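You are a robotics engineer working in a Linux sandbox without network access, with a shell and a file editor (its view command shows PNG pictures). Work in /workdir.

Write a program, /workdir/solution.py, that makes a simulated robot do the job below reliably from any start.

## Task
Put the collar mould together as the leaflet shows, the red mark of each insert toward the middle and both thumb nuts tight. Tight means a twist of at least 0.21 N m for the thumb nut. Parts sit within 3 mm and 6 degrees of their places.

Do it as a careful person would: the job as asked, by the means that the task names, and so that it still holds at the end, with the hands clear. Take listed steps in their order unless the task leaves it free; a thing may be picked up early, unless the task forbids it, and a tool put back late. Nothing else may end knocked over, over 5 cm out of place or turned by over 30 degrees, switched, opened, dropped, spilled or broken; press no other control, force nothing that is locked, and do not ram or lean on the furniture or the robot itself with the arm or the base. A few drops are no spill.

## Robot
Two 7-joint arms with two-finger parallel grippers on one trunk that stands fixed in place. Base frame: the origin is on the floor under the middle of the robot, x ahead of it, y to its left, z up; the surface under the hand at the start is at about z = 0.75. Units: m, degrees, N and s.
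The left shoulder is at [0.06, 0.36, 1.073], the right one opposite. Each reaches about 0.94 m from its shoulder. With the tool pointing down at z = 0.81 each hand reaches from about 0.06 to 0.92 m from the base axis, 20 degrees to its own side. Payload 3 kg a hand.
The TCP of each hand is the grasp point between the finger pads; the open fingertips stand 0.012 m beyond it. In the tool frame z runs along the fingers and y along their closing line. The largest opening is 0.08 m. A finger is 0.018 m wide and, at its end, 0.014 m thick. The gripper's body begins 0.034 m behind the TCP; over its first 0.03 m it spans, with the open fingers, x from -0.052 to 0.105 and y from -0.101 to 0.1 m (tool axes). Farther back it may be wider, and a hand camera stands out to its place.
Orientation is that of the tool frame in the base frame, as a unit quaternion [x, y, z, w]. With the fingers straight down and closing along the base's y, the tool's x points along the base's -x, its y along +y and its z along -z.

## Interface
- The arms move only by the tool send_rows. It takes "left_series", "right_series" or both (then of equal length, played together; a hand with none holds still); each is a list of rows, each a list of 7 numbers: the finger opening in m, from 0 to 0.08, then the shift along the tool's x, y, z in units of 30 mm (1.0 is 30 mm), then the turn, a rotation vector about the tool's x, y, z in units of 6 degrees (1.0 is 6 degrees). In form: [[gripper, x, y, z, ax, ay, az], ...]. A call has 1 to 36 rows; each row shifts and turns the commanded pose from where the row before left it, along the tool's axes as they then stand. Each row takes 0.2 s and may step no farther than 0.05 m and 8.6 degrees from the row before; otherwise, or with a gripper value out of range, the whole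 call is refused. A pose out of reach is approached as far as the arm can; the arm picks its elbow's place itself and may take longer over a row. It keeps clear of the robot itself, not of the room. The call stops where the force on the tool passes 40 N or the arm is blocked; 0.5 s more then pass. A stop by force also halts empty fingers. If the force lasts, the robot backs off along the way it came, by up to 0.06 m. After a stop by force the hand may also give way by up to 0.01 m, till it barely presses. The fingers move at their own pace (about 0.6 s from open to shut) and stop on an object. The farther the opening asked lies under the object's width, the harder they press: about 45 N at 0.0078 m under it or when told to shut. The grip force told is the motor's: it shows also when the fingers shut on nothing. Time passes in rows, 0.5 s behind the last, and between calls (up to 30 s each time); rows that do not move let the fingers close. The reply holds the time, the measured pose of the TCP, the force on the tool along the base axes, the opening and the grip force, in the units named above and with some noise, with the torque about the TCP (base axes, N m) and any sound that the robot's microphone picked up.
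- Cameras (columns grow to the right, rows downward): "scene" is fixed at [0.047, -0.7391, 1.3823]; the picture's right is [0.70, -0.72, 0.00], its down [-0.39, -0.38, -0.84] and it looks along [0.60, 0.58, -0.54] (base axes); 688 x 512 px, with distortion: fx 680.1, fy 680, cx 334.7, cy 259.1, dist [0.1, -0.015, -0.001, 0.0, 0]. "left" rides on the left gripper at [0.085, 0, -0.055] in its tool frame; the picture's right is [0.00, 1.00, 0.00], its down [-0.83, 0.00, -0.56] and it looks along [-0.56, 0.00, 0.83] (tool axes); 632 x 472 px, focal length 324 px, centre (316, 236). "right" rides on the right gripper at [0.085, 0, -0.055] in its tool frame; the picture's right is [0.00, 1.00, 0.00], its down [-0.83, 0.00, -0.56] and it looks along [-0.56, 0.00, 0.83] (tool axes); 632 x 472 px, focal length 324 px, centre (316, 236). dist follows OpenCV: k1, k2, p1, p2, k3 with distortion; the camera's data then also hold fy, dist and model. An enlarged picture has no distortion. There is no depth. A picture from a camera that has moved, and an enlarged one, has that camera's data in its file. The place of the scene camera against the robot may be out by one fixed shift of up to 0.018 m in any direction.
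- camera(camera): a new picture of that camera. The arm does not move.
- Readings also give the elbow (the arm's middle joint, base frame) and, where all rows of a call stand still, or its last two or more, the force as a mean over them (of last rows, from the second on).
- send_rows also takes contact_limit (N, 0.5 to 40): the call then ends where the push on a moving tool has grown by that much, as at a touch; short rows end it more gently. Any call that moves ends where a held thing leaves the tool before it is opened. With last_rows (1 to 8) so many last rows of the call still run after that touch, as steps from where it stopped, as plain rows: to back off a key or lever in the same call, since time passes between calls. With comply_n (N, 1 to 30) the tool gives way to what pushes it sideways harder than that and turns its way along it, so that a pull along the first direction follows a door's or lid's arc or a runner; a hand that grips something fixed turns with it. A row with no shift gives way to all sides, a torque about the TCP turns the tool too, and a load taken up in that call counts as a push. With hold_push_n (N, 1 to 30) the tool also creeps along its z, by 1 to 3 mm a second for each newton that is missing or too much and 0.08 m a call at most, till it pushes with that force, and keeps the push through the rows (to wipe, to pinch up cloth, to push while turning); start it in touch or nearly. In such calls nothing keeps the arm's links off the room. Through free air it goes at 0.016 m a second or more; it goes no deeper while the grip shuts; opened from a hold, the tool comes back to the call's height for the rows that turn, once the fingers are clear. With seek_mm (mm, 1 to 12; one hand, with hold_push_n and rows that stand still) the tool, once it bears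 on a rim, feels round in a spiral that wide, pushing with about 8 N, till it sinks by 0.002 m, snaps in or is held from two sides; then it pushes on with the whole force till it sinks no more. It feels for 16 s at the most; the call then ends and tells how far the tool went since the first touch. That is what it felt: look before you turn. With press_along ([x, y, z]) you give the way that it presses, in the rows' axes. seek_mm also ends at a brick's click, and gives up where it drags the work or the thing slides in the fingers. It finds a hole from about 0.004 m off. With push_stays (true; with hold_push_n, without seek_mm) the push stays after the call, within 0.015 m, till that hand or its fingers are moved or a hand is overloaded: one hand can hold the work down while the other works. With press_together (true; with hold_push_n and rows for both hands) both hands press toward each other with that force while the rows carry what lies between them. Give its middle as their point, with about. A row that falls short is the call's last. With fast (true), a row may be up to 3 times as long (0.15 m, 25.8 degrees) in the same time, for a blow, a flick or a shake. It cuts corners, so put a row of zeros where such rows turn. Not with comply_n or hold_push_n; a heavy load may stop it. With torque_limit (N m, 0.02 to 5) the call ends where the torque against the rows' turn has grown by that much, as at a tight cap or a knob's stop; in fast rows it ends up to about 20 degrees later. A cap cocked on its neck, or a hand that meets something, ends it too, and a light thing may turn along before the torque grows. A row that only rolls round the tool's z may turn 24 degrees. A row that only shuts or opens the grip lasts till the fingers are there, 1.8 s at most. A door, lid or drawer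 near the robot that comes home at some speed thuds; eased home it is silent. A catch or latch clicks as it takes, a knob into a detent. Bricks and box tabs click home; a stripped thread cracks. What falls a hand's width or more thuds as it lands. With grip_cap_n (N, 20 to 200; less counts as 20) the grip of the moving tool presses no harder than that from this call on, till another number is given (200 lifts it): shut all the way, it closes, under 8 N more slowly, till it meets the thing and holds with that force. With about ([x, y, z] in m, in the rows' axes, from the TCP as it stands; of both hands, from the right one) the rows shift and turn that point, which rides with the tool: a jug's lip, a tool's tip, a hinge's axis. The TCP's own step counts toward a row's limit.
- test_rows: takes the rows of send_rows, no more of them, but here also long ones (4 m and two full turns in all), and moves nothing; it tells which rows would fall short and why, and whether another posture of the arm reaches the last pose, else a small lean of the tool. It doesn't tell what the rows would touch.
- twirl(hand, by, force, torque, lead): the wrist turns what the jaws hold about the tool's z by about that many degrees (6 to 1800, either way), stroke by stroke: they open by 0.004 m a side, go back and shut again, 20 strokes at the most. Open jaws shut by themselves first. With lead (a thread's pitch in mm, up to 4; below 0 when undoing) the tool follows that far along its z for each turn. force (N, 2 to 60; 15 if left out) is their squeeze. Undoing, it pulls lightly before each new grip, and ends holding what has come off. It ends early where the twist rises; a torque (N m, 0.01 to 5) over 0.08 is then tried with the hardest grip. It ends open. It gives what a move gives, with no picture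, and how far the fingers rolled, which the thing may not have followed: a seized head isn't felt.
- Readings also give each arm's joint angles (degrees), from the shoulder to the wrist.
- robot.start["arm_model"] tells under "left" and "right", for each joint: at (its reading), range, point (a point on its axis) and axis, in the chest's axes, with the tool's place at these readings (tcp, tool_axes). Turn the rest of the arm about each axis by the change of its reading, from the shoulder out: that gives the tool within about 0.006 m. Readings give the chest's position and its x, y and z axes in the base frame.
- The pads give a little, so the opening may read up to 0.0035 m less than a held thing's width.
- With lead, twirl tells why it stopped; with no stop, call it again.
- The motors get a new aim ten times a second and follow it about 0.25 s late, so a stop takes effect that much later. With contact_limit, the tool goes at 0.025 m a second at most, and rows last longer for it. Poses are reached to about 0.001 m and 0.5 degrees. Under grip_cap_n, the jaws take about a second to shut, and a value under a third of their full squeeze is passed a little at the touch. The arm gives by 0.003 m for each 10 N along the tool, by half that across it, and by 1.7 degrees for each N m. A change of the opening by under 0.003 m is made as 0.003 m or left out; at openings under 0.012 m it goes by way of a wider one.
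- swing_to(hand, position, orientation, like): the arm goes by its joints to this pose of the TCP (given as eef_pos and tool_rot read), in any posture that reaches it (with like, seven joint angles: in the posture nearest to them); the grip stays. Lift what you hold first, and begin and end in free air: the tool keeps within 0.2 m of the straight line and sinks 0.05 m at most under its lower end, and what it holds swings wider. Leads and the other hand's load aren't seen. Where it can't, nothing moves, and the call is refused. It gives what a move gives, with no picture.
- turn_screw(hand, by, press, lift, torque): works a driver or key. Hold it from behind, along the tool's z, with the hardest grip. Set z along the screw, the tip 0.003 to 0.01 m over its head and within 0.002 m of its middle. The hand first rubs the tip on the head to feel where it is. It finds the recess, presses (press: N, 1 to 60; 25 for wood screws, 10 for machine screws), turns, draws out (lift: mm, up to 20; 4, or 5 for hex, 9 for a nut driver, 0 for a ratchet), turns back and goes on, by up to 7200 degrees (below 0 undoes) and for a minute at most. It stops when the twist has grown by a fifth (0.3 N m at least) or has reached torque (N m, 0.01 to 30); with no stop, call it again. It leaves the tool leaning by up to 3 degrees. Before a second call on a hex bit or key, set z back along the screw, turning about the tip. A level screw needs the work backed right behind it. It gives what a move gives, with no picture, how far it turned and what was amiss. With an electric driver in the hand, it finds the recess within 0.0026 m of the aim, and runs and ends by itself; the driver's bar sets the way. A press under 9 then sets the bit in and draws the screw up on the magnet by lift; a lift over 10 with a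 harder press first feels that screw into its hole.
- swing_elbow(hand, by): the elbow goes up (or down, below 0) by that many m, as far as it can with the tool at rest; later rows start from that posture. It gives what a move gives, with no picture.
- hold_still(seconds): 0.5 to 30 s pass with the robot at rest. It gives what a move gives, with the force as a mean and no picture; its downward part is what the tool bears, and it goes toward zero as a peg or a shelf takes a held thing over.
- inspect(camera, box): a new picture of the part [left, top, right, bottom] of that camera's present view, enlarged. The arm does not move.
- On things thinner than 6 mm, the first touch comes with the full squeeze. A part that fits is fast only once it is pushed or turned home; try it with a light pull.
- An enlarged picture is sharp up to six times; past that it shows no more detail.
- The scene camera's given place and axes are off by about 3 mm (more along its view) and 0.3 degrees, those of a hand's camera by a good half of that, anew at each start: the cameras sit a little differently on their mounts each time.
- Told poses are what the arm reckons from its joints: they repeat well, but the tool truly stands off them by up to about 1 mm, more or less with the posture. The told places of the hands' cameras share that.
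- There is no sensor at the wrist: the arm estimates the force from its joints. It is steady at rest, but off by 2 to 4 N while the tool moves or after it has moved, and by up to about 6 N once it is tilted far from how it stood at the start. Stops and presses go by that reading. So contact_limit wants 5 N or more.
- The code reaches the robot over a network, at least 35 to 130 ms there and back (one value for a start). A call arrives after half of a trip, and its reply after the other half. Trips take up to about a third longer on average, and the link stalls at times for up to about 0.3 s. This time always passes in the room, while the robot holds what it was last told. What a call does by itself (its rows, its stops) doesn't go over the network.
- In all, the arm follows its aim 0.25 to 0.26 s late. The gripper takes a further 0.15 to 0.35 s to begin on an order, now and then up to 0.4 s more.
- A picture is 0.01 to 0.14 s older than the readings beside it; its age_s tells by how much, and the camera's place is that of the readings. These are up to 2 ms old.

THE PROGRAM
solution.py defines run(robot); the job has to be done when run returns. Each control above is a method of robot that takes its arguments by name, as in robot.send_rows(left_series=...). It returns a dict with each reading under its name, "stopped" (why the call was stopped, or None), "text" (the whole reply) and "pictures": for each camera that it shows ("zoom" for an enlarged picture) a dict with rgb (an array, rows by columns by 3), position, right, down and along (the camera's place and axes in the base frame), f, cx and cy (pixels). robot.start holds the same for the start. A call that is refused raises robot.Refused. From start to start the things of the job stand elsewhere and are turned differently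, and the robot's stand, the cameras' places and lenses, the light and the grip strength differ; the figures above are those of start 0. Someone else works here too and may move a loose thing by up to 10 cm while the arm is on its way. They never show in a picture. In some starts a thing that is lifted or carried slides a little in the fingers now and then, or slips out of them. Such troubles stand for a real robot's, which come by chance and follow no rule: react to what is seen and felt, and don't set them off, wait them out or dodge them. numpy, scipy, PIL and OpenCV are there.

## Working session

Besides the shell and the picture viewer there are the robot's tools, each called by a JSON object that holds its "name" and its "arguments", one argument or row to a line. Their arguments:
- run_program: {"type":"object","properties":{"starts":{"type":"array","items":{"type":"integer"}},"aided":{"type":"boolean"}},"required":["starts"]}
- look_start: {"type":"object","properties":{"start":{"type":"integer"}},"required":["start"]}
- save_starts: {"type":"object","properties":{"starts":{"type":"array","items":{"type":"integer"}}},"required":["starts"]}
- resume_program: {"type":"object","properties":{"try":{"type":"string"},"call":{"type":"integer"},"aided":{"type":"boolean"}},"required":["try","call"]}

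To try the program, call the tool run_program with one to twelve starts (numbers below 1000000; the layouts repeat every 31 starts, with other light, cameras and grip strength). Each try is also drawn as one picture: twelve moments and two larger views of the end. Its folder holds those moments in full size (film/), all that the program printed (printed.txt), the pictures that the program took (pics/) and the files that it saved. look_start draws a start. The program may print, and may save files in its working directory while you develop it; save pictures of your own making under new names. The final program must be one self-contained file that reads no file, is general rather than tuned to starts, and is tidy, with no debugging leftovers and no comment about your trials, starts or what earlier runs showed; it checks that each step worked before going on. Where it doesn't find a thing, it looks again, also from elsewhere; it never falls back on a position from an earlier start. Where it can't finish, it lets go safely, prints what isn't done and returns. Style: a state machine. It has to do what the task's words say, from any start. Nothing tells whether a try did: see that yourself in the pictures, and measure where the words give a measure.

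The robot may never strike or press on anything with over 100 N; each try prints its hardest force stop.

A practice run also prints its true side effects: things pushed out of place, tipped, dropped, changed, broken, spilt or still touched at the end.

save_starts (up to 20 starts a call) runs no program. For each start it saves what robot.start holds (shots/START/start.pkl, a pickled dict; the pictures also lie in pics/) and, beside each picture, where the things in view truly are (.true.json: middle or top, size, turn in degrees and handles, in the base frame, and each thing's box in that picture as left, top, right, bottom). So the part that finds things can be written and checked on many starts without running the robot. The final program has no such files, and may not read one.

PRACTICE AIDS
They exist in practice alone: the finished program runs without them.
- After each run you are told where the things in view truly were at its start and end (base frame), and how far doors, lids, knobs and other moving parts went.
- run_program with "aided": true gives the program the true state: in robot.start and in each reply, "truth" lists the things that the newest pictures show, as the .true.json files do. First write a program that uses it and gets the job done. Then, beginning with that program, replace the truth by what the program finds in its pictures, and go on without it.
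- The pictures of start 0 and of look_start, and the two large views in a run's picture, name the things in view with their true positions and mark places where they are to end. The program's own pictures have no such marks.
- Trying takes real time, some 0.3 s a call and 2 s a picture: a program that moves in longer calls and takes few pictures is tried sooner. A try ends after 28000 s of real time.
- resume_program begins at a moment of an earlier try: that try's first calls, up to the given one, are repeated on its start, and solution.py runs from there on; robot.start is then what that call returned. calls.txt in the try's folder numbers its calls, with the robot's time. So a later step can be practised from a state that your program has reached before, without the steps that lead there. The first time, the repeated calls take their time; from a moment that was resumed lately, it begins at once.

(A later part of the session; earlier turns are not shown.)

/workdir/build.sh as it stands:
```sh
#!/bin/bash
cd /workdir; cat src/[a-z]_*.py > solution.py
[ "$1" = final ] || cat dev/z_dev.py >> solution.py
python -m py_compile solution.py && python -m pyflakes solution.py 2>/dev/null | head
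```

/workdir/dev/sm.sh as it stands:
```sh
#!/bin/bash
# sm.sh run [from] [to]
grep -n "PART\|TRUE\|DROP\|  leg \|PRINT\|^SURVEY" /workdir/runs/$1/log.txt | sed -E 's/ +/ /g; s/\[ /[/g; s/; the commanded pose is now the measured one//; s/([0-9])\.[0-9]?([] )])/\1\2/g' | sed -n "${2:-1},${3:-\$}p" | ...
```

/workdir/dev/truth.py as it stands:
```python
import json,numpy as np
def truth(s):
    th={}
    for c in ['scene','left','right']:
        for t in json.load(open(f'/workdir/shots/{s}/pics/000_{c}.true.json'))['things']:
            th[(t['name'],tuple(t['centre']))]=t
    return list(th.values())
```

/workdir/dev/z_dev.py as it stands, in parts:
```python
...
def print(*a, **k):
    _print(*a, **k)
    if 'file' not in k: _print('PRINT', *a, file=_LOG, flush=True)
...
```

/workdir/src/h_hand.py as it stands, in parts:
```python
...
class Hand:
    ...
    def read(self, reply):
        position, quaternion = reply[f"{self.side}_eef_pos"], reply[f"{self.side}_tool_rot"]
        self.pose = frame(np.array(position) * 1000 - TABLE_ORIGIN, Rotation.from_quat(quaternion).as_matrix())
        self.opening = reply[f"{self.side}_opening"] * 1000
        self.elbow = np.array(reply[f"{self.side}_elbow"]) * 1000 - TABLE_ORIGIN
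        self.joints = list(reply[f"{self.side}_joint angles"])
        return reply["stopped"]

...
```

```bash
cd /workdir; ./build.sh; cd dev; timeout 550 python t13.py 2>&1 | tail -32 | cut -c1-220
```

```text
0 3s studs [745, 563]
1 16s 2s pull@-98 [-22. 122.] -34, mv-mou L:0.6, studs [684, 775], relay-cav L~29:9.9, relay-cav L~29:11.9
2 8s studs [684, 690], relay-cav L~10:6.6
3 3s studs [701, 638]
4 3s studs [542, 694]
5 17s studs [596, 591], relay-cav L~10:7.1
6 21s 2s pull@0 [-45. -15.] 0, mv-mou L:0.9, studs [694, 685], relay-cav L:4.4, relay-cav R:8.2
7 3s studs [619, 688]
8 11s 2s pull@-98 [-20.  97.] 39, mv-cav L:4.2, mv-mou L~29:4.9, 8s pull@98 [ -25. -138.] 16, mv-mou R:0.5, studs [745, 644]
9 5s 2s pull@0 [-30.   0.] 0, mv-mou L:0.5, studs [610, 744]
10 15s 2s pull@98 [-72. -52.] -29, mv-mou R~20:1.9, studs [752, 686], relay-cav L~37:16.6, gui R~20:3.1, gui R~20:2.7
11 6s 2s pull@0 [-90.   0.] 0, mv-mou L~20:1.9, studs [664, 757], cav L~10:3.9
12 3s studs [727, 531]
13 4s 2s pull@0 [-30. -45.] 0, mv-mou L:0.6, studs [718, 718], gui R~20:3.1, spr R~10:2.7
14 2s studs [595, 742]
15 3s studs [557, 712]
16 17s 2s pull@-98 [-36. -40.] -25, mv-thu R:4.2, mv-mou L~29:7.9, studs [776, 671], relay-cav L~20:7.3
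17 14s studs [711, 699], relay-cav L:5.7, relay-gui R~37:12.1, thu R~20:3.3
18 3s studs [625, 683]
19 4s 2s pull@98 [-12. -42.] 13, mv-mou L:0.6, studs [771, 583], cav L:3.3, thu R~10:3.5
20 6s studs [666, 596], relay-cav L:5.9
21 19s 2s pull@0 [ -60. -105.] 0, mv-cav L:3.8, mv-mou L:0.6, studs [660, 700], gui R~20:4.6
22 28s 2s pull@98 [-51. -30.] -23, mv-mou L~20:2.3, studs [723, 753], relay-cav L:5.6, cor L~20:4.2, spr R~20:2.9
23 10s studs [640, 496], relay-cav L~20:7.7
24 15s 2s pull@-98 [ 1. 80.] 34, mv-mou R~10:1.2, studs [776, 581], relay-cav L~10:8.0
25 3s studs [750, 704], gui L~10:2.6, spr R~20:2.6
26 3s studs [555, 508]
27 3s studs [740, 544]
28 3s studs [669, 689]
29 4s 2s pull@0 [-15. -30.] 0, mv-mou L:0.5, studs [620, 792], thu R~20:3.5
30 11s studs [574, 565], relay-cav L~20:12.5
```

{"name": "run_program", "arguments": {
  "starts": [63,72,65,101,109,110,115,117,123,114,99,116],
  "aided": true
}}

```text
start 63: the program ran to its end; ended at 1222 s after 803 calls; force stops 1, the hardest at 40 N; side effects: none; picture: runs/042_start63/film.png
truly, at the start (base frame, m): mould base middle [0.757, -0.129, 0.785], turned -24.0 degrees; cavity insert middle [0.893, 0.178, 0.763], turned 28.0 degrees; core pin middle [0.725, -0.272, 0.774], turned -88.0 degrees; guide pin middle [0.666, -0.25, 0.77], turned 82.0 degrees; cavity insert middle [0.914, 0.303, 0.763], turned 92.0 degrees; core pin middle [0.726, -0.311, 0.774], turned -88.0 degrees; guide pin middle [0.86, -0.286, 0.77], turned 148.0 degrees; cover plate middle [0.7, 0.228, 0.756], turned -111.0 degrees; sprue bush middle [0.812, -0.27, 0.761], turned 1.0 degrees; thumb nut middle [0.651, -0.325, 0.759], turned 162.0 degrees; thumb nut middle [0.856, -0.391, 0.759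], turned 17.0 degrees; pin block middle [0.727, -0.356, 0.758], turned -88.0 degrees
truly, at the end (base frame, m): mould base middle [0.724, -0.031, 0.785], turned -65.0 degrees; core pin middle [0.739, -0.063, 0.786], turned -80.0 degrees; guide pin middle [0.755, -0.098, 0.786], turned 105.0 degrees; cavity insert middle [0.71, 0.002, 0.779], turned -65.0 degrees; core pin middle [0.709, 0.002, 0.787], turned -77.0 degrees; guide pin middle [0.693, 0.036, 0.786], turned -141.0 degrees; cover plate middle [0.723, -0.031, 0.798], turned -65.0 degrees; sprue bush middle [0.723, -0.031, 0.804], turned 15.0 degrees; thumb nut middle [0.765, -0.12, 0.813], turned 130.0 degrees; thumb nut middle [0.684, 0.058, 0.813], turned 3.0 degrees; pin block middle [0.727, -0.356, 0.758], turned -88.0 degrees
the cavity insert is in its place
the cavity insert is in its place
the core pin is in its place
the core pin is in its place
the guide pin is in its place
carry: the right hand did not get through: stopped in row 5 (right hand): the held thing left the tool; the commanded pose is now the measured one
the guide pin is not where it was
carry: the left hand did not get through: stopped in row 4 (left hand): the held thing left the tool; the commanded pose is now the measured one
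carry: the left hand did not get through: stopped in row 6 (left hand): the held thing left the tool; the commanded pose is now the measured one
the guide pin is not where it was
the guide pin is in its place
the cover plate is in its place
the sprue bush is in its place
the thumb nut is in its place
the thumb nut is tight
the thumb nut is in its place
the thumb nut is tight
the mould is together and both nuts are tight
t=1222

start 72: the program ran to its end; ended at 569 s after 406 calls; force stops 0; side effects: none; picture: runs/042_start72/film.png
truly, at the start (base frame, m): mould base middle [0.798, 0.057, 0.785], turned -84.0 degrees; cavity insert middle [0.832, 0.324, 0.763], turned -14.0 degrees; core pin middle [0.805, -0.135, 0.774], turned -85.0 degrees; guide pin middle [0.834, -0.092, 0.77], turned -63.0 degrees; cavity insert middle [0.95, 0.416, 0.763], turned 99.0 degrees; core pin middle [0.809, -0.174, 0.774], turned -85.0 degrees; guide pin middle [0.746, -0.353, 0.77], turned -150.0 degrees; cover plate middle [0.646, 0.269, 0.756], turned 88.0 degrees; sprue bush middle [0.637, -0.256, 0.761], turned -168.0 degrees; thumb nut middle [0.664, 0.057, 0.759], turned 128.0 degrees; thumb nut middle [0.655, -0.18, 0.759], turned 85.0 degrees; pin block middle [0.813, -0.219, 0.758], turned -85.0 degrees
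truly, at the end (base frame, m): mould base middle [0.717, -0.007, 0.785], turned -114.0 degrees; core pin middle [0.732, 0.026, 0.787], turned -83.0 degrees; guide pin middle [0.747, 0.06, 0.786], turned -57.0 degrees; core pin middle [0.704, -0.04, 0.787], turned -83.0 degrees; cover plate middle [0.718, -0.008, 0.798], turned 66.0 degrees; sprue bush middle [0.718, -0.009, 0.804], turned -162.0 degrees; thumb nut middle [0.757, 0.082, 0.813], turned 98.0 degrees; thumb nut middle [0.678, -0.097, 0.813], turned 67.0 degrees; pin block middle [0.813, -0.219, 0.758], turned -84.0 degrees
the cavity insert is in its place
the cavity insert is in its place
the core pin is in its place
the core pin is in its place
the guide pin is in its place
the guide pin is in its place
the cover plate is in its place
the sprue bush is in its place
the thumb nut is in its place
the thumb nut is tight
the thumb nut is in its place
the thumb nut is tight
the mould is together and both nuts are tight
t=569

start 65: the program ran to its end; ended at 518 s after 367 calls; force stops 0; side effects: none; picture: runs/042_start65/film.png
truly, at the start (base frame, m): mould base middle [0.672, -0.081, 0.785], turned -90.0 degrees; cavity insert middle [0.561, -0.081, 0.763], turned -19.0 degrees; core pin middle [0.685, -0.272, 0.774], turned -90.0 degrees; guide pin middle [0.741, -0.415, 0.77], turned 92.0 degrees; cavity insert middle [0.697, 0.126, 0.763], turned -121.0 degrees; core pin middle [0.685, -0.311, 0.774], turned -90.0 degrees; guide pin middle [0.827, -0.366, 0.77], turned 14.0 degrees; cover plate middle [0.773, 0.293, 0.756], turned 26.0 degrees; sprue bush middle [0.763, -0.181, 0.761], turned 80.0 degrees; thumb nut middle [0.604, -0.24, 0.759], turned -23.0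 degrees; thumb nut middle [0.537, -0.378, 0.759], turned -35.0 degrees; pin block middle [0.685, -0.356, 0.758], turned -90.0 degrees
truly, at the end (base frame, m): mould base middle [0.672, -0.081, 0.785], turned -90.0 degrees; core pin middle [0.672, -0.117, 0.786], turned -89.0 degrees; guide pin middle [0.672, -0.155, 0.786], turned 93.0 degrees; core pin middle [0.672, -0.045, 0.786], turned -89.0 degrees; guide pin middle [0.671, -0.007, 0.786], turned 30.0 degrees; cover plate middle [0.672, -0.081, 0.798], turned 90.0 degrees; sprue bush middle [0.672, -0.081, 0.804], turned 95.0 degrees; thumb nut middle [0.672, -0.179, 0.813], turned -47.0 degrees; thumb nut middle [0.671, 0.017, 0.813], turned -58.0 degrees; pin block middle [0.684, -0.356, 0.758], turned -90.0 degrees
the cavity insert is in its place
the cavity insert is in its place
the core pin is in its place
the core pin is in its place
the guide pin is in its place
the guide pin is in its place
the cover plate is in its place
the sprue bush is in its place
the thumb nut is in its place
the thumb nut is tight
the thumb nut is in its place
the thumb nut is tight
the mould is together and both nuts are tight
t=518

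start 101: the program ran to its end; ended at 610 s after 436 calls; force stops 0; side effects: none; picture: runs/042_start101/film.png
truly, at the start (base frame, m): mould base middle [0.745, -0.02, 0.785], turned -163.0 degrees; cavity insert middle [0.752, 0.147, 0.763], turned 174.0 degrees; core pin middle [0.818, -0.245, 0.774], turned -84.0 degrees; guide pin middle [0.647, -0.31, 0.77], turned -71.0 degrees; cavity insert middle [0.821, 0.366, 0.763], turned -131.0 degrees; core pin middle [0.822, -0.284, 0.774], turned -84.0 degrees; guide pin middle [0.746, -0.321, 0.77], turned 62.0 degrees; cover plate middle [0.654, 0.236, 0.756], turned -94.0 degrees; sprue bush middle [0.807, -0.171, 0.761], turned 30.0 degrees; thumb nut middle [0.754, -0.174, 0.759], turned 23.0 degrees; thumb nut middle [0.68, -0.232, 0.759], turned -18.0 degrees; pin block middle [0.826, -0.329, 0.758], turned -84.0 degrees
truly, at the end (base frame, m): mould base middle [0.712, -0.025, 0.785], turned -110.0 degrees; core pin middle [0.725, 0.009, 0.786], turned -80.0 degrees; guide pin middle [0.687, -0.094, 0.786], turned -61.0 degrees; core pin middle [0.7, -0.059, 0.786], turned -80.0 degrees; guide pin middle [0.737, 0.044, 0.786], turned 72.0 degrees; cover plate middle [0.713, -0.025, 0.798], turned -110.0 degrees; sprue bush middle [0.712, -0.026, 0.804], turned 41.0 degrees; thumb nut middle [0.745, 0.067, 0.813], turned -80.0 degrees; thumb nut middle [0.679, -0.117, 0.813], turned -51.0 degrees; pin block middle [0.826, -0.329, 0.758], turned -84.0 degrees
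the cavity insert is in its place
the cavity insert is in its place
the core pin is in its place
the core pin is in its place
the guide pin is in its place
the guide pin is in its place
the cover plate is in its place
the sprue bush is in its place
the thumb nut is in its place
the thumb nut is tight
the thumb nut is in its place
the thumb nut is tight
the mould is together and both nuts are tight
t=610

start 109: the program ran to its end; ended at 623 s after 434 calls; force stops 0; side effects: none; picture: runs/042_start109/film.png
truly, at the start (base frame, m): mould base middle [0.758, 0.018, 0.785], turned 158.0 degrees; cavity insert middle [0.835, 0.208, 0.763], turned 145.0 degrees; core pin middle [0.817, -0.175, 0.774], turned -113.0 degrees; guide pin middle [0.626, -0.124, 0.77], turned 126.0 degrees; cavity insert middle [0.879, 0.453, 0.763], turned 85.0 degrees; core pin middle [0.802, -0.211, 0.774], turned -113.0 degrees; guide pin middle [0.681, -0.157, 0.77], turned 22.0 degrees; cover plate middle [0.667, 0.305, 0.756], turned 114.0 degrees; sprue bush middle [0.693, -0.107, 0.761], turned 143.0 degrees; thumb nut middle [0.794, -0.12, 0.759], turned 5.0 degrees; thumb nut middle [0.656, -0.289, 0.759], turned 15.0 degrees; pin block middle [0.784, -0.253, 0.758], turned -113.0 degrees
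truly, at the end (base frame, m): mould base middle [0.724, -0.021, 0.785], turned 137.0 degrees; cavity insert middle [0.75, -0.046, 0.779], turned 137.0 degrees; core pin middle [0.698, 0.004, 0.786], turned -118.0 degrees; guide pin middle [0.778, -0.072, 0.786], turned 127.0 degrees; cavity insert middle [0.698, 0.004, 0.779], turned -43.0 degrees; core pin middle [0.75, -0.046, 0.786], turned -119.0 degrees; guide pin middle [0.671, 0.03, 0.786], turned 39.0 degrees; cover plate middle [0.725, -0.021, 0.798], turned 137.0 degrees; sprue bush middle [0.725, -0.022, 0.804], turned -171.0 degrees; thumb nut middle [0.795, -0.088, 0.813], turned -26.0 degrees; thumb nut middle [0.653, 0.046, 0.813], turned -2.0 degrees; pin block middle [0.784, -0.253, 0.758], turned -113.0 degrees
the thumb nut is not where it was
the cavity insert is in its place
the cavity insert is in its place
the core pin is in its place
the core pin is in its place
the guide pin is in its place
the guide pin is in its place
the cover plate is in its place
the sprue bush is in its place
the thumb nut is in its place
the thumb nut is tight
the thumb nut is in its place
the thumb nut is tight
the mould is together and both nuts are tight
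t=623

start 110: the program ran to its end; ended at 717 s after 526 calls; force stops 0; side effects: none; picture: runs/042_start110/film.png
truly, at the start (base frame, m): mould base middle [0.712, 0.054, 0.785], turned 81.0 degrees; cavity insert middle [0.816, 0.34, 0.763], turned 52.0 degrees; core pin middle [0.63, -0.116, 0.774], turned -114.0 degrees; guide pin middle [0.875, -0.168, 0.77], turned 101.0 degrees; cavity insert middle [0.691, 0.373, 0.763], turned -96.0 degrees; core pin middle [0.614, -0.152, 0.774], turned -114.0 degrees; guide pin middle [0.683, -0.273, 0.77], turned 64.0 degrees; cover plate middle [0.56, 0.266, 0.756], turned -94.0 degrees; sprue bush middle [0.698, -0.397, 0.761], turned -161.0 degrees; thumb nut middle [0.553, 0.004, 0.759], turned -9.0 degrees; thumb nut middle [0.845, -0.212, 0.759], turned 25.0 degrees; pin block middle [0.596, -0.193, 0.758], turned -114.0 degrees; leaflet middle [0.909, 0.074, 0.883], turned -90.0 degrees
truly, at the end (base frame, m): mould base middle [0.712, 0.054, 0.785], turned 81.0 degrees; core pin middle [0.717, 0.09, 0.786], turned -113.0 degrees; guide pin middle [0.723, 0.128, 0.786], turned 93.0 degrees; core pin middle [0.707, 0.019, 0.786], turned -114.0 degrees; guide pin middle [0.701, -0.019, 0.786], turned -164.0 degrees; cover plate middle [0.712, 0.055, 0.798], turned -99.0 degrees; sprue bush middle [0.712, 0.055, 0.804], turned -155.0 degrees; thumb nut middle [0.697, -0.043, 0.813], turned -45.0 degrees; thumb nut middle [0.727, 0.151, 0.813], turned 3.0 degrees; pin block middle [0.596, -0.193, 0.758], turned -114.0 degrees
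the cavity insert is in its place
the cavity insert is in its place
the core pin is in its place
the core pin is in its place
carry: the right hand did not get through: stopped in row 6 (right hand): the held thing left the tool; the commanded pose is now the measured one
the guide pin is not where it was
the guide pin is in its place
the guide pin is in its place
the cover plate is in its place
the sprue bush is in its place
the thumb nut is in its place
the thumb nut is tight
the thumb nut is in its place
the thumb nut is tight
the mould is together and both nuts are tight
t=717

start 115: the program ran to its end; ended at 607 s after 430 calls; force stops 0; side effects: none; picture: runs/042_start115/film.png
truly, at the start (base frame, m): mould base middle [0.798, 0.14, 0.785], turned -78.0 degrees; cavity insert middle [0.666, 0.128, 0.763], turned 24.0 degrees; core pin middle [0.785, -0.072, 0.774], turned -90.0 degrees; guide pin middle [0.846, -0.218, 0.77], turned -71.0 degrees; cavity insert middle [0.844, 0.353, 0.763], turned 1.0 degrees; core pin middle [0.785, -0.111, 0.774], turned -90.0 degrees; guide pin middle [0.657, 0.011, 0.77], turned 39.0 degrees; cover plate middle [0.647, 0.31, 0.756], turned -95.0 degrees; sprue bush middle [0.718, -0.3, 0.761], turned -174.0 degrees; thumb nut middle [0.679, -0.035, 0.759], turned 122.0 degrees; thumb nut middle [0.716, -0.249, 0.759], turned -62.0 degrees; pin block middle [0.785, -0.156, 0.758], turned -90.0 degrees
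truly, at the end (base frame, m): mould base middle [0.75, 0.118, 0.785], turned -99.0 degrees; core pin middle [0.756, 0.153, 0.787], turned -100.0 degrees; guide pin middle [0.761, 0.191, 0.786], turned -125.0 degrees; cavity insert middle [0.755, 0.154, 0.779], turned -98.0 degrees; core pin middle [0.745, 0.082, 0.786], turned -99.0 degrees; guide pin middle [0.739, 0.044, 0.786], turned 75.0 degrees; cover plate middle [0.751, 0.117, 0.798], turned -99.0 degrees; sprue bush middle [0.751, 0.116, 0.804], turned 178.0 degrees; thumb nut middle [0.736, 0.021, 0.813], turned 88.0 degrees; thumb nut middle [0.765, 0.215, 0.813], turned -77.0 degrees; pin block middle [0.785, -0.156, 0.758], turned -90.0 degrees
the cavity insert is in its place
the cavity insert is in its place
the core pin is in its place
the core pin is in its place
the guide pin is in its place
the guide pin is in its place
the cover plate is in its place
the sprue bush is in its place
the thumb nut is in its place
the thumb nut is tight
the thumb nut is in its place
the thumb nut is tight
the mould is together and both nuts are tight
t=607

start 117: the program ran to its end; ended at 499 s after 355 calls; force stops 1, the hardest at 40 N; side effects: none; picture: runs/042_start117/film.png
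truly, at the start (base frame, m): mould base middle [0.667, -0.139, 0.785], turned 179.0 degrees; cavity insert middle [0.794, 0.028, 0.763], turned -113.0 degrees; core pin middle [0.72, -0.262, 0.774], turned -94.0 degrees; guide pin middle [0.788, -0.506, 0.77], turned -98.0 degrees; cavity insert middle [0.831, 0.215, 0.763], turned 40.0 degrees; core pin middle [0.717, -0.301, 0.774], turned -94.0 degrees; guide pin middle [0.718, -0.472, 0.77], turned 74.0 degrees; cover plate middle [0.678, 0.225, 0.756], turned 108.0 degrees; sprue bush middle [0.65, -0.335, 0.761], turned 6.0 degrees; thumb nut middle [0.635, -0.282, 0.759], turned 118.0 degrees; thumb nut middle [0.627, -0.395, 0.759], turned -58.0 degrees; pin block middle [0.714, -0.346, 0.758], turned -94.0 degrees
truly, at the end (base frame, m): mould base middle [0.666, -0.139, 0.785], turned 179.0 degrees; cavity insert middle [0.702, -0.139, 0.779], turned 179.0 degrees; core pin middle [0.63, -0.139, 0.787], turned -92.0 degrees; guide pin middle [0.592, -0.139, 0.786], turned -98.0 degrees; cavity insert middle [0.63, -0.138, 0.779], turned -1.0 degrees; core pin middle [0.702, -0.14, 0.787], turned -92.0 degrees; guide pin middle [0.74, -0.14, 0.786], turned 73.0 degrees; cover plate middle [0.666, -0.14, 0.798], turned 179.0 degrees; sprue bush middle [0.666, -0.14, 0.804], turned 5.0 degrees; thumb nut middle [0.568, -0.138, 0.813], turned 88.0 degrees; thumb nut middle [0.764, -0.141, 0.813], turned -86.0 degrees; pin block middle [0.714, -0.346, 0.758], turned -94.0 degrees
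the cavity insert is in its place
the cavity insert is in its place
the core pin is in its place
the core pin is in its place
the guide pin is in its place
the guide pin is in its place
the cover plate is in its place
the sprue bush is in its place
the thumb nut is in its place
the thumb nut is tight
the thumb nut is in its place
the thumb nut is tight
the mould is together and both nuts are tight
t=499

start 123: the program ran to its end; ended at 666 s after 439 calls; force stops 0; side effects: none; picture: runs/042_start123/film.png
truly, at the start (base frame, m): mould base middle [0.561, -0.052, 0.785], turned -77.0 degrees; cavity insert middle [0.618, 0.166, 0.763], turned -70.0 degrees; core pin middle [0.656, -0.276, 0.774], turned -108.0 degrees; guide pin middle [0.772, -0.33, 0.77], turned 89.0 degrees; cavity insert middle [0.863, 0.259, 0.763], turned 28.0 degrees; core pin middle [0.644, -0.313, 0.774], turned -108.0 degrees; guide pin middle [0.556, -0.215, 0.77], turned 53.0 degrees; cover plate middle [0.529, 0.244, 0.756], turned -82.0 degrees; sprue bush middle [0.52, -0.384, 0.761], turned 91.0 degrees; thumb nut middle [0.675, -0.022, 0.759], turned -19.0 degrees; thumb nut middle [0.523, -0.328, 0.759], turned 125.0 degrees; leaflet middle [0.837, -0.029, 0.883], turned -94.0 degrees; pin block middle [0.63, -0.356, 0.758], turned -108.0 degrees
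truly, at the end (base frame, m): mould base middle [0.561, -0.052, 0.785], turned -77.0 degrees; core pin middle [0.569, -0.086, 0.786], turned -107.0 degrees; guide pin middle [0.545, 0.021, 0.786], turned 88.0 degrees; core pin middle [0.553, -0.016, 0.786], turned -107.0 degrees; guide pin middle [0.577, -0.124, 0.786], turned 50.0 degrees; cover plate middle [0.561, -0.052, 0.798], turned -77.0 degrees; sprue bush middle [0.561, -0.052, 0.804], turned 89.0 degrees; thumb nut middle [0.539, 0.044, 0.813], turned -38.0 degrees; thumb nut middle [0.583, -0.147, 0.813], turned 96.0 degrees; pin block middle [0.63, -0.356, 0.758], turned -108.0 degrees
the cavity insert is in its place
the cavity insert is in its place
the core pin is in its place
the core pin is in its place
the guide pin is in its place
the guide pin is in its place
the cover plate is not where it was
the cover plate is in its place
the sprue bush is in its place
the thumb nut is in its place
the thumb nut is tight
the thumb nut is in its place
the thumb nut is tight
the mould is together and both nuts are tight
t=666

start 114: the program ran to its end; ended at 656 s after 465 calls; force stops 0; side effects: none; picture: runs/042_start114/film.png
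truly, at the start (base frame, m): mould base middle [0.745, 0.164, 0.785], turned -92.0 degrees; cavity insert middle [0.656, 0.192, 0.763], turned -93.0 degrees; core pin middle [0.752, -0.088, 0.774], turned -90.0 degrees; guide pin middle [0.696, -0.231, 0.77], turned -44.0 degrees; cavity insert middle [0.729, 0.368, 0.763], turned -75.0 degrees; core pin middle [0.752, -0.127, 0.774], turned -90.0 degrees; guide pin middle [0.875, -0.206, 0.77], turned 59.0 degrees; cover plate middle [0.585, 0.273, 0.756], turned 92.0 degrees; sprue bush middle [0.601, -0.01, 0.761], turned -144.0 degrees; thumb nut middle [0.63, -0.283, 0.759], turned 50.0 degrees; thumb nut middle [0.643, -0.343, 0.759], turned -54.0 degrees; pin block middle [0.752, -0.172, 0.758], turned -90.0 degrees
truly, at the end (base frame, m): mould base middle [0.687, 0.066, 0.785], turned -91.0 degrees; core pin middle [0.686, 0.031, 0.786], turned -91.0 degrees; guide pin middle [0.686, -0.008, 0.786], turned -45.0 degrees; core pin middle [0.688, 0.102, 0.786], turned -94.0 degrees; guide pin middle [0.689, 0.14, 0.786], turned 43.0 degrees; cover plate middle [0.687, 0.066, 0.798], turned 89.0 degrees; sprue bush middle [0.687, 0.066, 0.804], turned -160.0 degrees; thumb nut middle [0.685, -0.032, 0.813], turned 19.0 degrees; thumb nut middle [0.689, 0.164, 0.813], turned -82.0 degrees; pin block middle [0.751, -0.172, 0.758], turned -90.0 degrees
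the cavity insert is not where it was
the cavity insert is in its place
the cavity insert is in its place
the core pin is in its place
the core pin is in its place
the guide pin is in its place
the guide pin is in its place
the cover plate is in its place
the sprue bush is in its place
the thumb nut is in its place
the thumb nut is tight
the thumb nut is in its place
the thumb nut is tight
the mould is together and both nuts are tight
t=656

start 99: the program ran to its end; ended at 642 s after 424 calls; force stops 0; side effects: none; picture: runs/042_start99/film.png
truly, at the start (base frame, m): mould base middle [0.743, 0.004, 0.785], turned -90.0 degrees; cavity insert middle [0.61, -0.011, 0.763], turned 177.0 degrees; core pin middle [0.741, -0.16, 0.774], turned -79.0 degrees; guide pin middle [0.798, -0.272, 0.77], turned 45.0 degrees; cavity insert middle [0.711, 0.285, 0.763], turned 118.0 degrees; core pin middle [0.748, -0.199, 0.774], turned -79.0 degrees; guide pin middle [0.79, -0.38, 0.77], turned -113.0 degrees; cover plate middle [0.611, 0.203, 0.756], turned -93.0 degrees; sprue bush middle [0.661, -0.411, 0.761], turned 58.0 degrees; thumb nut middle [0.607, -0.07, 0.759], turned 15.0 degrees; thumb nut middle [0.641, -0.353, 0.759], turned -103.0 degrees
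truly, at the end (base frame, m): mould base middle [0.701, -0.007, 0.785], turned -90.0 degrees; core pin middle [0.701, -0.042, 0.786], turned -75.0 degrees; guide pin middle [0.702, 0.067, 0.786], turned 90.0 degrees; core pin middle [0.702, 0.03, 0.786], turned -75.0 degrees; guide pin middle [0.701, -0.08, 0.786], turned -129.0 degrees; cover plate middle [0.701, -0.006, 0.798], turned -91.0 degrees; sprue bush middle [0.701, -0.006, 0.804], turned 57.0 degrees; thumb nut middle [0.702, 0.091, 0.813], turned -10.0 degrees; thumb nut middle [0.701, -0.105, 0.813], turned -121.0 degrees; pin block middle [0.757, -0.243, 0.758], turned -79.0 degrees
the cavity insert is in its place
the cavity insert is not where it was
the cavity insert is in its place
the core pin is in its place
the core pin is in its place
the guide pin is in its place
the guide pin is in its place
the cover plate is in its place
the sprue bush is in its place
the thumb nut is in its place
the thumb nut is tight
the thumb nut is in its place
the thumb nut is tight
the mould is together and both nuts are tight
t=642

start 116: the program ran to its end; ended at 510 s after 377 calls; force stops 0; side effects: none; picture: runs/042_start116/film.png
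truly, at the start (base frame, m): mould base middle [0.557, 0.066, 0.785], turned 118.0 degrees; cavity insert middle [0.683, 0.27, 0.763], turned 53.0 degrees; core pin middle [0.571, -0.116, 0.774], turned -72.0 degrees; guide pin middle [0.698, 0.066, 0.77], turned 119.0 degrees; cavity insert middle [0.814, 0.375, 0.763], turned 142.0 degrees; core pin middle [0.583, -0.153, 0.774], turned -72.0 degrees; guide pin middle [0.495, -0.218, 0.77], turned 76.0 degrees; cover plate middle [0.541, 0.344, 0.756], turned -78.0 degrees; sprue bush middle [0.784, -0.225, 0.761], turned -89.0 degrees; thumb nut middle [0.691, 0.136, 0.759], turned 10.0 degrees; thumb nut middle [0.579, -0.354, 0.759], turned 168.0 degrees; pin block middle [0.597, -0.196, 0.758], turned -72.0 degrees; leaflet middle [0.86, 0.106, 0.883], turned -90.0 degrees
truly, at the end (base frame, m): mould base middle [0.557, 0.066, 0.785], turned 119.0 degrees; cavity insert middle [0.574, 0.034, 0.779], turned 118.0 degrees; core pin middle [0.573, 0.034, 0.786], turned -77.0 degrees; guide pin middle [0.521, 0.131, 0.786], turned 105.0 degrees; cavity insert middle [0.54, 0.097, 0.779], turned -61.0 degrees; core pin middle [0.539, 0.098, 0.786], turned -62.0 degrees; guide pin middle [0.592, 0.001, 0.786], turned 74.0 degrees; cover plate middle [0.557, 0.066, 0.798], turned -62.0 degrees; sprue bush middle [0.557, 0.066, 0.804], turned -91.0 degrees; thumb nut middle [0.51, 0.152, 0.813], turned -17.0 degrees; thumb nut middle [0.604, -0.02, 0.813], turned 141.0 degrees; pin block middle [0.597, -0.196, 0.758], turned -72.0 degrees; leaflet middle [0.86, 0.106, 0.883], turned -90.0 degrees
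the cavity insert is in its place
the cavity insert is in its place
the core pin is in its place
the core pin is in its place
the guide pin is in its place
the guide pin is in its place
the cover plate is in its place
the sprue bush is in its place
the thumb nut is in its place
the thumb nut is tight
the thumb nut is in its place
the thumb nut is tight
the mould is together and both nuts are tight
t=510
```

```bash
cd /workdir; python dev/tw.py | grep "^042" | sort -k3,3n | cut -c1-210; for s in 63 117; do grep -n -B4 -A4 "40 N\|passed\|blocked" runs/042_start$s/log.txt | cut -c1-260 | head -24; done; W=170 dev/sm.sh 042_start63 | tail -42
```

```text
042_start65 g 20 z 70 100:100/-10/0.10 100:100/-20/0.10 100:1s/-20/0.04 100:2s/-20/-0.03 110:110/-21/0.16 110:111/-25/0.02 110:110/-26/0.01 110:110/-27/0.10
042_start65 g 20 z 71 100:99/-10/-0.01 100:17s/-17/-0.03 100:18s/-18/-0.10 110:110/-19/0.09 110:110/-21/0.04 110:110/-26/-0.12 110:110/-26/-0.17
042_start63 g 21 z 71 100:68s/-22/-0.03 100:2s/-22/0.15 100:2s/-22/0.10 110:110/-23/0.14 110:110/-26/0.10 110:110/-29/0.11 110:110/-30/0.13
042_start63 g 22 z 71 100:75s/-14/-0.01 100:8s/-15/0.17 100:7s/-16/0.21 110:110/-17/0.12 110:110/-20/0.26 110:110/-23/-0.07 110:110/-24/0.16
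042_start99 g 24 z 72 100:54s/-16/0.01 100:38s/-19/-0.05 100:13s/-19/-0.05 100:12s/-19/0.07 110:110/-20/0.34 110:110/-22/0.25 110:110/-24/0.38 110:110/-24/0.29
042_start99 g 24 z 72 100:58s/-14/-0.08 100:13s/-14/0.07 100:12s/-13/-0.11 110:15s/-16/-0.27
042_start109 g 27 z 72 100:59s/-15/-0.29 100:15s/-16/-0.23 100:4s/-11/-0.11 110:90s/-20/-0.09
042_start109 g 27 z 72 100:89s/-8/-0.13 100:30s/-23/0.03 100:7s/-24/-0.16 110:103s/-25/-0.05
042_start123 g 28 z 71 100:100/0/0.06 100:13s/-15/-0.17 100:21s/-23/0.06 110:110/-24/0.28 110:110/-25/-0.03 110:110/-26/-0.01 110:110/-27/-0.09
042_start123 g 28 z 72 100:57s/-13/-0.12 100:2s/-10/-0.11 100:12s/-13/-0.19 110:17s/-17/-0.17
042_start115 g 29 z 71 100:55s/-10/-0.05 100:5s/-11/-0.09 100:6s/-13/-0.32 110:74s/-26/-0.13
042_start115 g 29 z 73 100:95s/-17/-0.01 100:2s/-20/-0.09 100:2s/-20/-0.24 110:5s/-21/-0.03
042_start101 g 31 z 71 100:92s/-11/-0.05 100:4s/-20/0.09 100:3s/-21/-0.01 110:109/-24/0.15 110:110/-26/0.27 110:110/-28/0.26 110:110/-28/0.10
042_start101 g 31 z 72 100:51s/-9/-0.06 100:9s/-11/0.07 100:68s/-21/0.14 100:2s/-21/0.10 110:23s/-21/0.03
042_start72 g 36 z 72 100:42s/-6/0.16 100:28s/-23/-0.18 100:7s/-25/-0.12 110:11s/-26/0.00
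042_start72 g 36 z 72 100:99/-14/-0.06 100:2s/-13/-0.12 100:5s/-11/-0.17 110:25s/-21/-0.28
042_start116 g 38 z 72 100:45s/-15/-0.20 100:1s/-19/-0.23 110:4s/-22/-0.11
042_start116 g 38 z 72 100:46s/-13/-0.14 100:5s/-19/-0.09 100:2s/-19/-0.16 110:10s/-25/-0.17
042_start117 g 41 z 71 100:54s/-19/-0.02 100:7s/-29/-0.29 100:6s/-29/-0.39 110:11s/-31/-0.08
042_start117 g 41 z 71 100:64s/-25/-0.46 100:0s/-27/0.03 100:0s/-27/-0.07 110:1s/-27/-0.30
042_start110 g 42 z 71 100:64s/-24/0.26 100:1s/-27/-0.14 110:3s/-28/-0.19
042_start110 g 42 z 72 110:110/-7/0.14 110:30s/-15/-0.12
042_start114 g 43 z 71 100:65s/-18/-0.23 100:1s/-23/-0.22 100:2s/-25/-0.18 110:2s/-26/-0.23
042_start114 g 44 z 73 100:55s/-20/0.04 100:9s/-21/-0.13 100:9s/-21/-0.08 110:19s/-29/0.15
54-  #50 82.2 l send_3 {'contact_limit': 9} (670.3 10.4 44.7 y-44.0 t0.4) o29.9 g0 F[ 1 -1  2] T0.20 el[325 239 470]   
55-  #51 83.4 l send_1  (670.3 10.5 44.8 y-44.0 t0.3) o18.0 g22 F[1 0 2] T0.22 el[325 239 470]   
56-DRAG t=83 call 51
57-  #52 86.5 l send_12  (683.1 66.0 45.9 y-57.0 t0.3) o16.7 g22 F[-2 -5  6] T0.05 el[331 270 482]   
58:  #53 87.1 l send_1  (681.8 71.0 44.5 y-56.8 t0.4) o0.0 g17 F[-2  0  3] T0.07 el[330 271 483]  stopped in row 1 (left hand): the force on the tool passed its limit at 40 N (the readings are from after the stop); the commanded pose is now the measured one {'
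59-RELEASE t=87 call 53
60:  #54 88.3 l send_1  (681.8 71.0 44.5 y-56.8 t0.4) o29.9 g0 F[ 0 -3  3] T0.06 el[330 271 483]   {'stops so far': '1, the hardest at 40 N'}
61:  #55 89.7 l send_4  (682.1 70.6 89.6 y-56.8 t0.4) o29.9 g0 F[ 0 -1  2] T0.06 el[317 276 507]   {'stops so far': '1, the hardest at 40 N'}
62-SURVEY t=90 call 55
63:  #56 90.6 l send_1  (682.4 70.5 93.3 y-56.8 t0.4) o29.9 g0 F[-1 -1  3] T0.06 el[316 276 508]   {'stops so far': '1, the hardest at 40 N'}
64:  #57 92.4 l send_5  (636.4 193.3 251.3 y-25.0 t0.2) o29.9 g0 F[ 1 -2 -1] T0.17 el[207 326 612]   {'stops so far': '1, the hardest at 40 N'}
65:  #58 93.8 l send_4  (601.8 289.5 380.1 y-0.3 t0.4) o29.9 g0 F[ 1 -3  2] T-0.01 el[129 350 642]   {'stops so far': '1, the hardest at 40 N'}
66:  #59 95.2 l send_4  (678.9 160.5 325.0 y-0.0 t8.3) o79.9 g0 F[ 1 -2  4] T0.08 el[256 311 580]   {'stops so far': '1, the hardest at 40 N'}
67:  #60 96.3 l hold_0 {'seconds': 0.5} (679.3 160.5 324.5 y-0.0 t8.2) o79.9 g0 F[ 1 -2  2] T-0.09 el[256 311 580]   {'stops so far': '1, the hardest at 40 N'}
68:  #62 98.7 r send_4  (679.3 -161.6 325.2 y-0.1 t8.1) o79.9 g0 F[ 1  3 -2] T-0.04 el[ 249 -291  580]   {'stops so far': '1, the hardest at 40 N'}
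69:  #63 99.8 r hold_0 {'seconds': 0.5} (679.1 -161.5 325.1 y-0.1 t8.3) o79.9 g0 F[ 1  3 -2] T-0.05 el[ 249 -291  580]   {'stops so far': '1, the hardest at 40 N'}
70:  #65 103.0 l send_4  (707.5 289.5 325.0 y-0.3 t7.8) o79.9 g0 F[ 1 -2  3] T-0.06 el[261 345 580]   {'stops so far': '1, the hardest at 40 N'}
71:  #66 104.1 l hold_0 {'seconds': 0.5} (707.4 290.2 325.1 y-0.2 t7.8) o79.9 g0 F[ 1 -2  2] T-0.09 el[260 345 580]   {'stops so far': '1, the hardest at 40 N'}
72:  #68 106.6 r send_5  (708.4 -337.9 324.5 y0.1 t8.0) o79.9 g0 F[0 2 0] T0.05 el[ 259 -337  581]   {'stops so far': '1, the hardest at 40 N'}
73:  #69 107.8 r hold_0 {'seconds': 0.5} (708.4 -337.9 324.4 y0.1 t8.0) o79.9 g0 F[1 2 0] T0.05 el[ 259 -337  581]   {'stops so far': '1, the hardest at 40 N'}
74-  things moul(747 -26 y124) pin (729 -356 y92) leaf(914 -79 y-90) cove(700 228 y69) cavi(913 303 y91) cavi(892 178 y29) thum(652 -326 y0) thum(858 -392 y-0) spru(814 -271 y-0) guid(667 -251 y0) guid(860 -286 y0) core(726 -272 y92) core(727 -311 y92)
75-HUNT t=108 call 70
76-CHOOSE t=108 call 70
77:  #71 117.6 l send_3  (599.6 289.2 380.4 y0.3 t0.1) o79.9 g0 F[-1  0  2] T-0.06 el[127 350 643]   {'stops so far': '1, the hardest at 40 N'}
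76-LOWER t=80 call 60
77-  #61 80.7 r send_1  (703.2 -140.5 66.3 y-0.8 t19.6) o44.0 g41 F[ 1  1 -3] T-0.05 el[ 277 -202  509] j[22 15  8]  
78-  #62 81.5 r send_1  (702.7 -139.6 59.9 y-0.9 t20.3) o44.0 g41 F[-1  1 -4] T-0.04 el[ 279 -201  505] j[22 13  8]  
79-  #63 82.6 r send_6 {'contact_limit': 8} (702.8 -139.7 55.4 y-0.8 t20.3) o44.0 g41 F[-2  1 -2] T0.09 el[ 281 -200  502] j[22 13  8] stopped in row 3 (right hand): the force on the tool changed by as much as was asked; the commanded pose now lies on the row'
80:  #64 84.1 r send_7 {'hold_push_n': 10} (702.5 -139.7 44.7 y-0.8 t20.3) o44.0 g41 F[ 1  0 -4] T0.05 el[ 286 -199  496] j[23 12  8] stopped in row 5 (right hand): the force on the tool passed its limit at 40 N (the readings are from after the stop); the comm
81:  #65 93.4 r send_7 {'hold_push_n': 10, 'seek_mm': 3} (701.5 -139.7 44.4 y-1.0 t20.5) o44.0 g41 F[ 0  0 -3] T0.12 el[ 285 -198  496] j[22 11  9] stopped in row 7 (right hand): it sank and bears again, or is held from two sides; the commanded pose is now the
82-RELEASE t=93 call 65
83:  #66 94.4 r send_1  (701.8 -139.6 44.6 y-0.9 t20.6) o60.0 g0 F[0 0 0] T0.20 el[ 285 -199  496] j[22 11  9]  {'stops so far': '1, the hardest at 40 N'}
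84:  #67 96.1 r send_6  (702.2 -139.2 110.0 y-0.9 t20.5) o60.0 g0 F[-1  2 -1] T0.00 el[ 259 -208  533] j[19 17 11]  {'stops so far': '1, the hardest at 40 N'}
85-CHECK t=96 call 67
86:  #68 97.2 r hold_0 {'seconds': 0.5} (702.2 -139.2 110.1 y-0.9 t20.5) o60.0 g0 F[-1  1 -1] T0.02 el[ 259 -208  533] j[19 17 11]  {'stops so far': '1, the hardest at 40 N'}
87-    fit v[18] n912 (666.7 -139.5 -0.9 y-0.6 t0.1) moved [ 0.5 -0.  -0.9] share 0.85
88-    fit v[18, 19] n390 (702.3 -139.5 15.4 y179.3 t0.3) moved [-0.7  0.3  0.4] share 0.94
89-    fit v[18, 19] n390 (702.3 -139.5 15.4 y179.3 t0.3) moved [-0.7  0.3  0.4] share 0.94
90-    mark 179 plain 0.53
91-PRINT the cavity insert is in its place
92-CHOOSE t=97 call 70
93-  leg core pin right cost 0.0 grasp (719.8 -261.4 44.0 y55.6 t0.0) goal (630.4 -139.1 16.0 y89.4 t0.0) seat
94-APPROACH t=97 call 72
95:  #73 99.2 r send_5  (709.9 -200.5 99.8 y27.2 t10.3) o21.0 g0 F[-1  1  0] T-0.17 el[ 290 -272  537]   {'stops so far': '1, the hardest at 40 N'}
96:  #74 100.8 r send_5  (720.4 -261.0 89.1 y55.5 t0.3) o21.0 g0 F[-1  1 -1] T-0.16 el[ 313 -300  521]   {'stops so far': '1, the hardest at 40 N'}
97:  #75 101.8 r hold_0 {'seconds': 0.5} (720.6 -261.3 88.9 y55.4 t0.3) o21.0 g0 F[-1  1  0] T-0.14 el[ 313 -300  521]   {'stops so far': '1, the hardest at 40 N'}
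98-    fit v[20, 21] n96 (719.2 -262.2 3.9 y85.6 t0.0) moved [ 0.2 -0.1 -0.1] share 0.83
99-GRASP t=102 call 77
244: leg core pin right cost 0 grasp (726 -272 44 y62 t0) goal (740 -64 16 y99 t0) seat
278:PRINT the core pin is in its place
280: leg core pin right cost 0 grasp (727 -311 44 y62 t0) goal (709 3 16 y99 t0) seat
316:PRINT the core pin is in its place
318: leg guide pin right cost 0 grasp (666 -250 37 y105 t0) goal (756 -97 16 y9 t0) seat
350:PRINT the guide pin is in its place
352: leg guide pin right cost 2 grasp (860 -287 37 y15 t10) goal (693 37 16 y99 t0) seat
365:PRINT carry: the right hand did not get through: stopped in row 5 (right hand): the held thing left the tool
370:SURVEY t=370 call 282
404: PART case 0 guide pin tilt 95 bearing 92 at [819 -186 5] in base [-180 -21 5] truth off [-0 0 0] tilt 90
407: leg guide pin right cost 9 grasp (819 -186 13 y92 t0) goal (679 -124 6 y-150 t90) table
434: PART case 1 guide pin tilt 89 bearing -150 at [658 -130 6] in base [-63 102 6] truth off [0 -0 -0] tilt 90
439: leg guide pin left cost 1 grasp (645 -138 15 y-150 t44) goal (694 36 23 y-65 t0) seat
448:PRINT the guide pin is not where it was
458: PART case 2 guide pin None at [658 -130 6 ] in base [-63 102 6 ] truth off [-50 72 0 ] tilt 90
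460:SURVEY t=506 call 378
493: PART case 3 guide pin tilt 90 bearing -134 at [608 -57 5] in base [24 117 5] truth off [-0 -0 0] tilt 90
496: leg guide pin left cost 1 grasp (597 -68 15 y-133 t44) goal (694 36 23 y-65 t0) seat
509:PRINT carry: the left hand did not get through: stopped in row 4 (left hand): the held thing left the tool
514:SURVEY t=597 call 433
547: PART case 4 guide pin tilt 93 bearing -118 at [598 -74 5] in base [12 133 5] truth off [-0 -0 0] tilt 90
550: leg guide pin left cost 1 grasp (591 -88 15 y-118 t44) goal (694 36 23 y-65 t0) seat
563:PRINT carry: the left hand did not get through: stopped in row 6 (left hand): the held thing left the tool
568:SURVEY t=682 call 488
591: leg guide pin left cost 0 grasp (609 -55 37 y-75 t0) goal (694 36 16 y9 t0) seat
598:PRINT the guide pin is not where it was
606: PART case 5 guide pin tilt 91 bearing -87 at [610 -62 5] in base [18 117 5] truth off [0 -0 0] tilt 90
611: leg guide pin right cost 6 grasp (610 -62 13 y93 t0) goal (681 -194 6 y180 t90) table
640: PART case 6 guide pin tilt 90 bearing -179 at [661 -195 6] in base [-123 126 6] truth off [0 -0 -0] tilt 90
645: leg guide pin left cost 1 grasp (646 -195 15 y-179 t44) goal (694 36 23 y-65 t0) seat
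685:PRINT the guide pin is in its place
687: leg cover plate left cost 0 grasp (699 227 15 y-111 t0) goal (724 -30 42 y114 t0) seat
724:PRINT the cover plate is in its place
728: leg sprue bush right cost 0 grasp (813 -270 26 y60 t0) goal (724 -30 42 y9 t0) seat
762:PRINT the sprue bush is in its place
764: leg thumb nut right cost 0 grasp (652 -325 19 y60 t0) goal (764 -119 63 y-5 t0) seat
795:PRINT the thumb nut is in its place
868:PRINT the thumb nut is tight
870: leg thumb nut right cost 1 grasp (857 -391 19 y-0 t10) goal (684 58 63 y9 t0) seat
903:PRINT the thumb nut is in its place
976:PRINT the thumb nut is tight
981:PRINT the mould is together and both nuts are tight
```

```bash
cd /workdir; cat > dev/tw2.py <<'E'
import pickle,glob,sys,re
import numpy as np
for pat in sys.argv[1:]:
  for d in sorted(glob.glob(f'/workdir/runs/{pat}*/')):
    S=pickle.load(open(d+'sh.pkl','rb')); seq=[]
    g=max(int(x) for x in re.findall(r' o30\.\d g(\d+)',open(d+'log.txt').read()) or [0])
    for s in S[::1]:
        if s[0] in('check','take_nut','tighten'):
            ts=[t for t in s[5] if t['name']=='thumb nut' and np.hypot(t['centre'][0]*1000-s[2][0,3],t['centre'][1]*1000-s[2][1,3])<45 and t['centre'][2]>0.8]
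            if ts: 
                e=(s[0],ts[0]['yaw'],ts[0]['centre'][2])
                if not seq or seq[-1]!=e: seq.append(e)
    out=[];y0=None
    for st,y,z in seq:
        if st=='check': y0=y
        elif st=='take_nut' and y0 is not None and y!=y0 and z>0.819: out.append('(moved %d)'%(y-y0))
        elif st=='tighten' and y0 is not None: out.append('%d'%((y-y0+180)%360-180))
    print(d.split('/')[-2],'g',g,' '.join(out))
E
python dev/tw2.py 042 038 033 | sort -k3,3n
```

```text
038_start63 g 0 
038_start72 g 0 
038_start65 g 21 -23 -30 -19
042_start65 g 21 -26 -23
033_start18 g 22 -23 -19
033_start22 g 22 -21 -17
038_start70 g 22 -21 -18
038_start66 g 23 -24 -17
042_start63 g 23 -26 -23
033_start16 g 24 -20 -18
038_start91 g 25 -24 -20
042_start99 g 25 -16 -24
038_start76 g 28 -20 -17
042_start109 g 28 -24 -20
038_start62 g 29 -24 -21
042_start123 g 29 -27 -17
033_start23 g 30 -23 -18
042_start115 g 30 -26 -21
033_start26 g 32 -26 -23
042_start101 g 32 -28 -21
038_start69 g 34 -23 -21
033_start19 g 35 -26 -24
033_start30 g 36 -26 -19
038_start90 g 36 -23 -23
042_start72 g 36 -25 -21
033_start24 g 37 -26 -20
033_start17 g 38 -25 -19
033_start21 g 38 -26 -25
038_start82 g 38 -25 -23
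042_start116 g 38 -25 -22
033_start29 g 40 -17
038_start89 g 40 -24 -24
042_start117 g 42 -30 -28
042_start110 g 43 -28 -15
033_start25 g 44 -31 -23
042_start114 g 45 -29 -26
```

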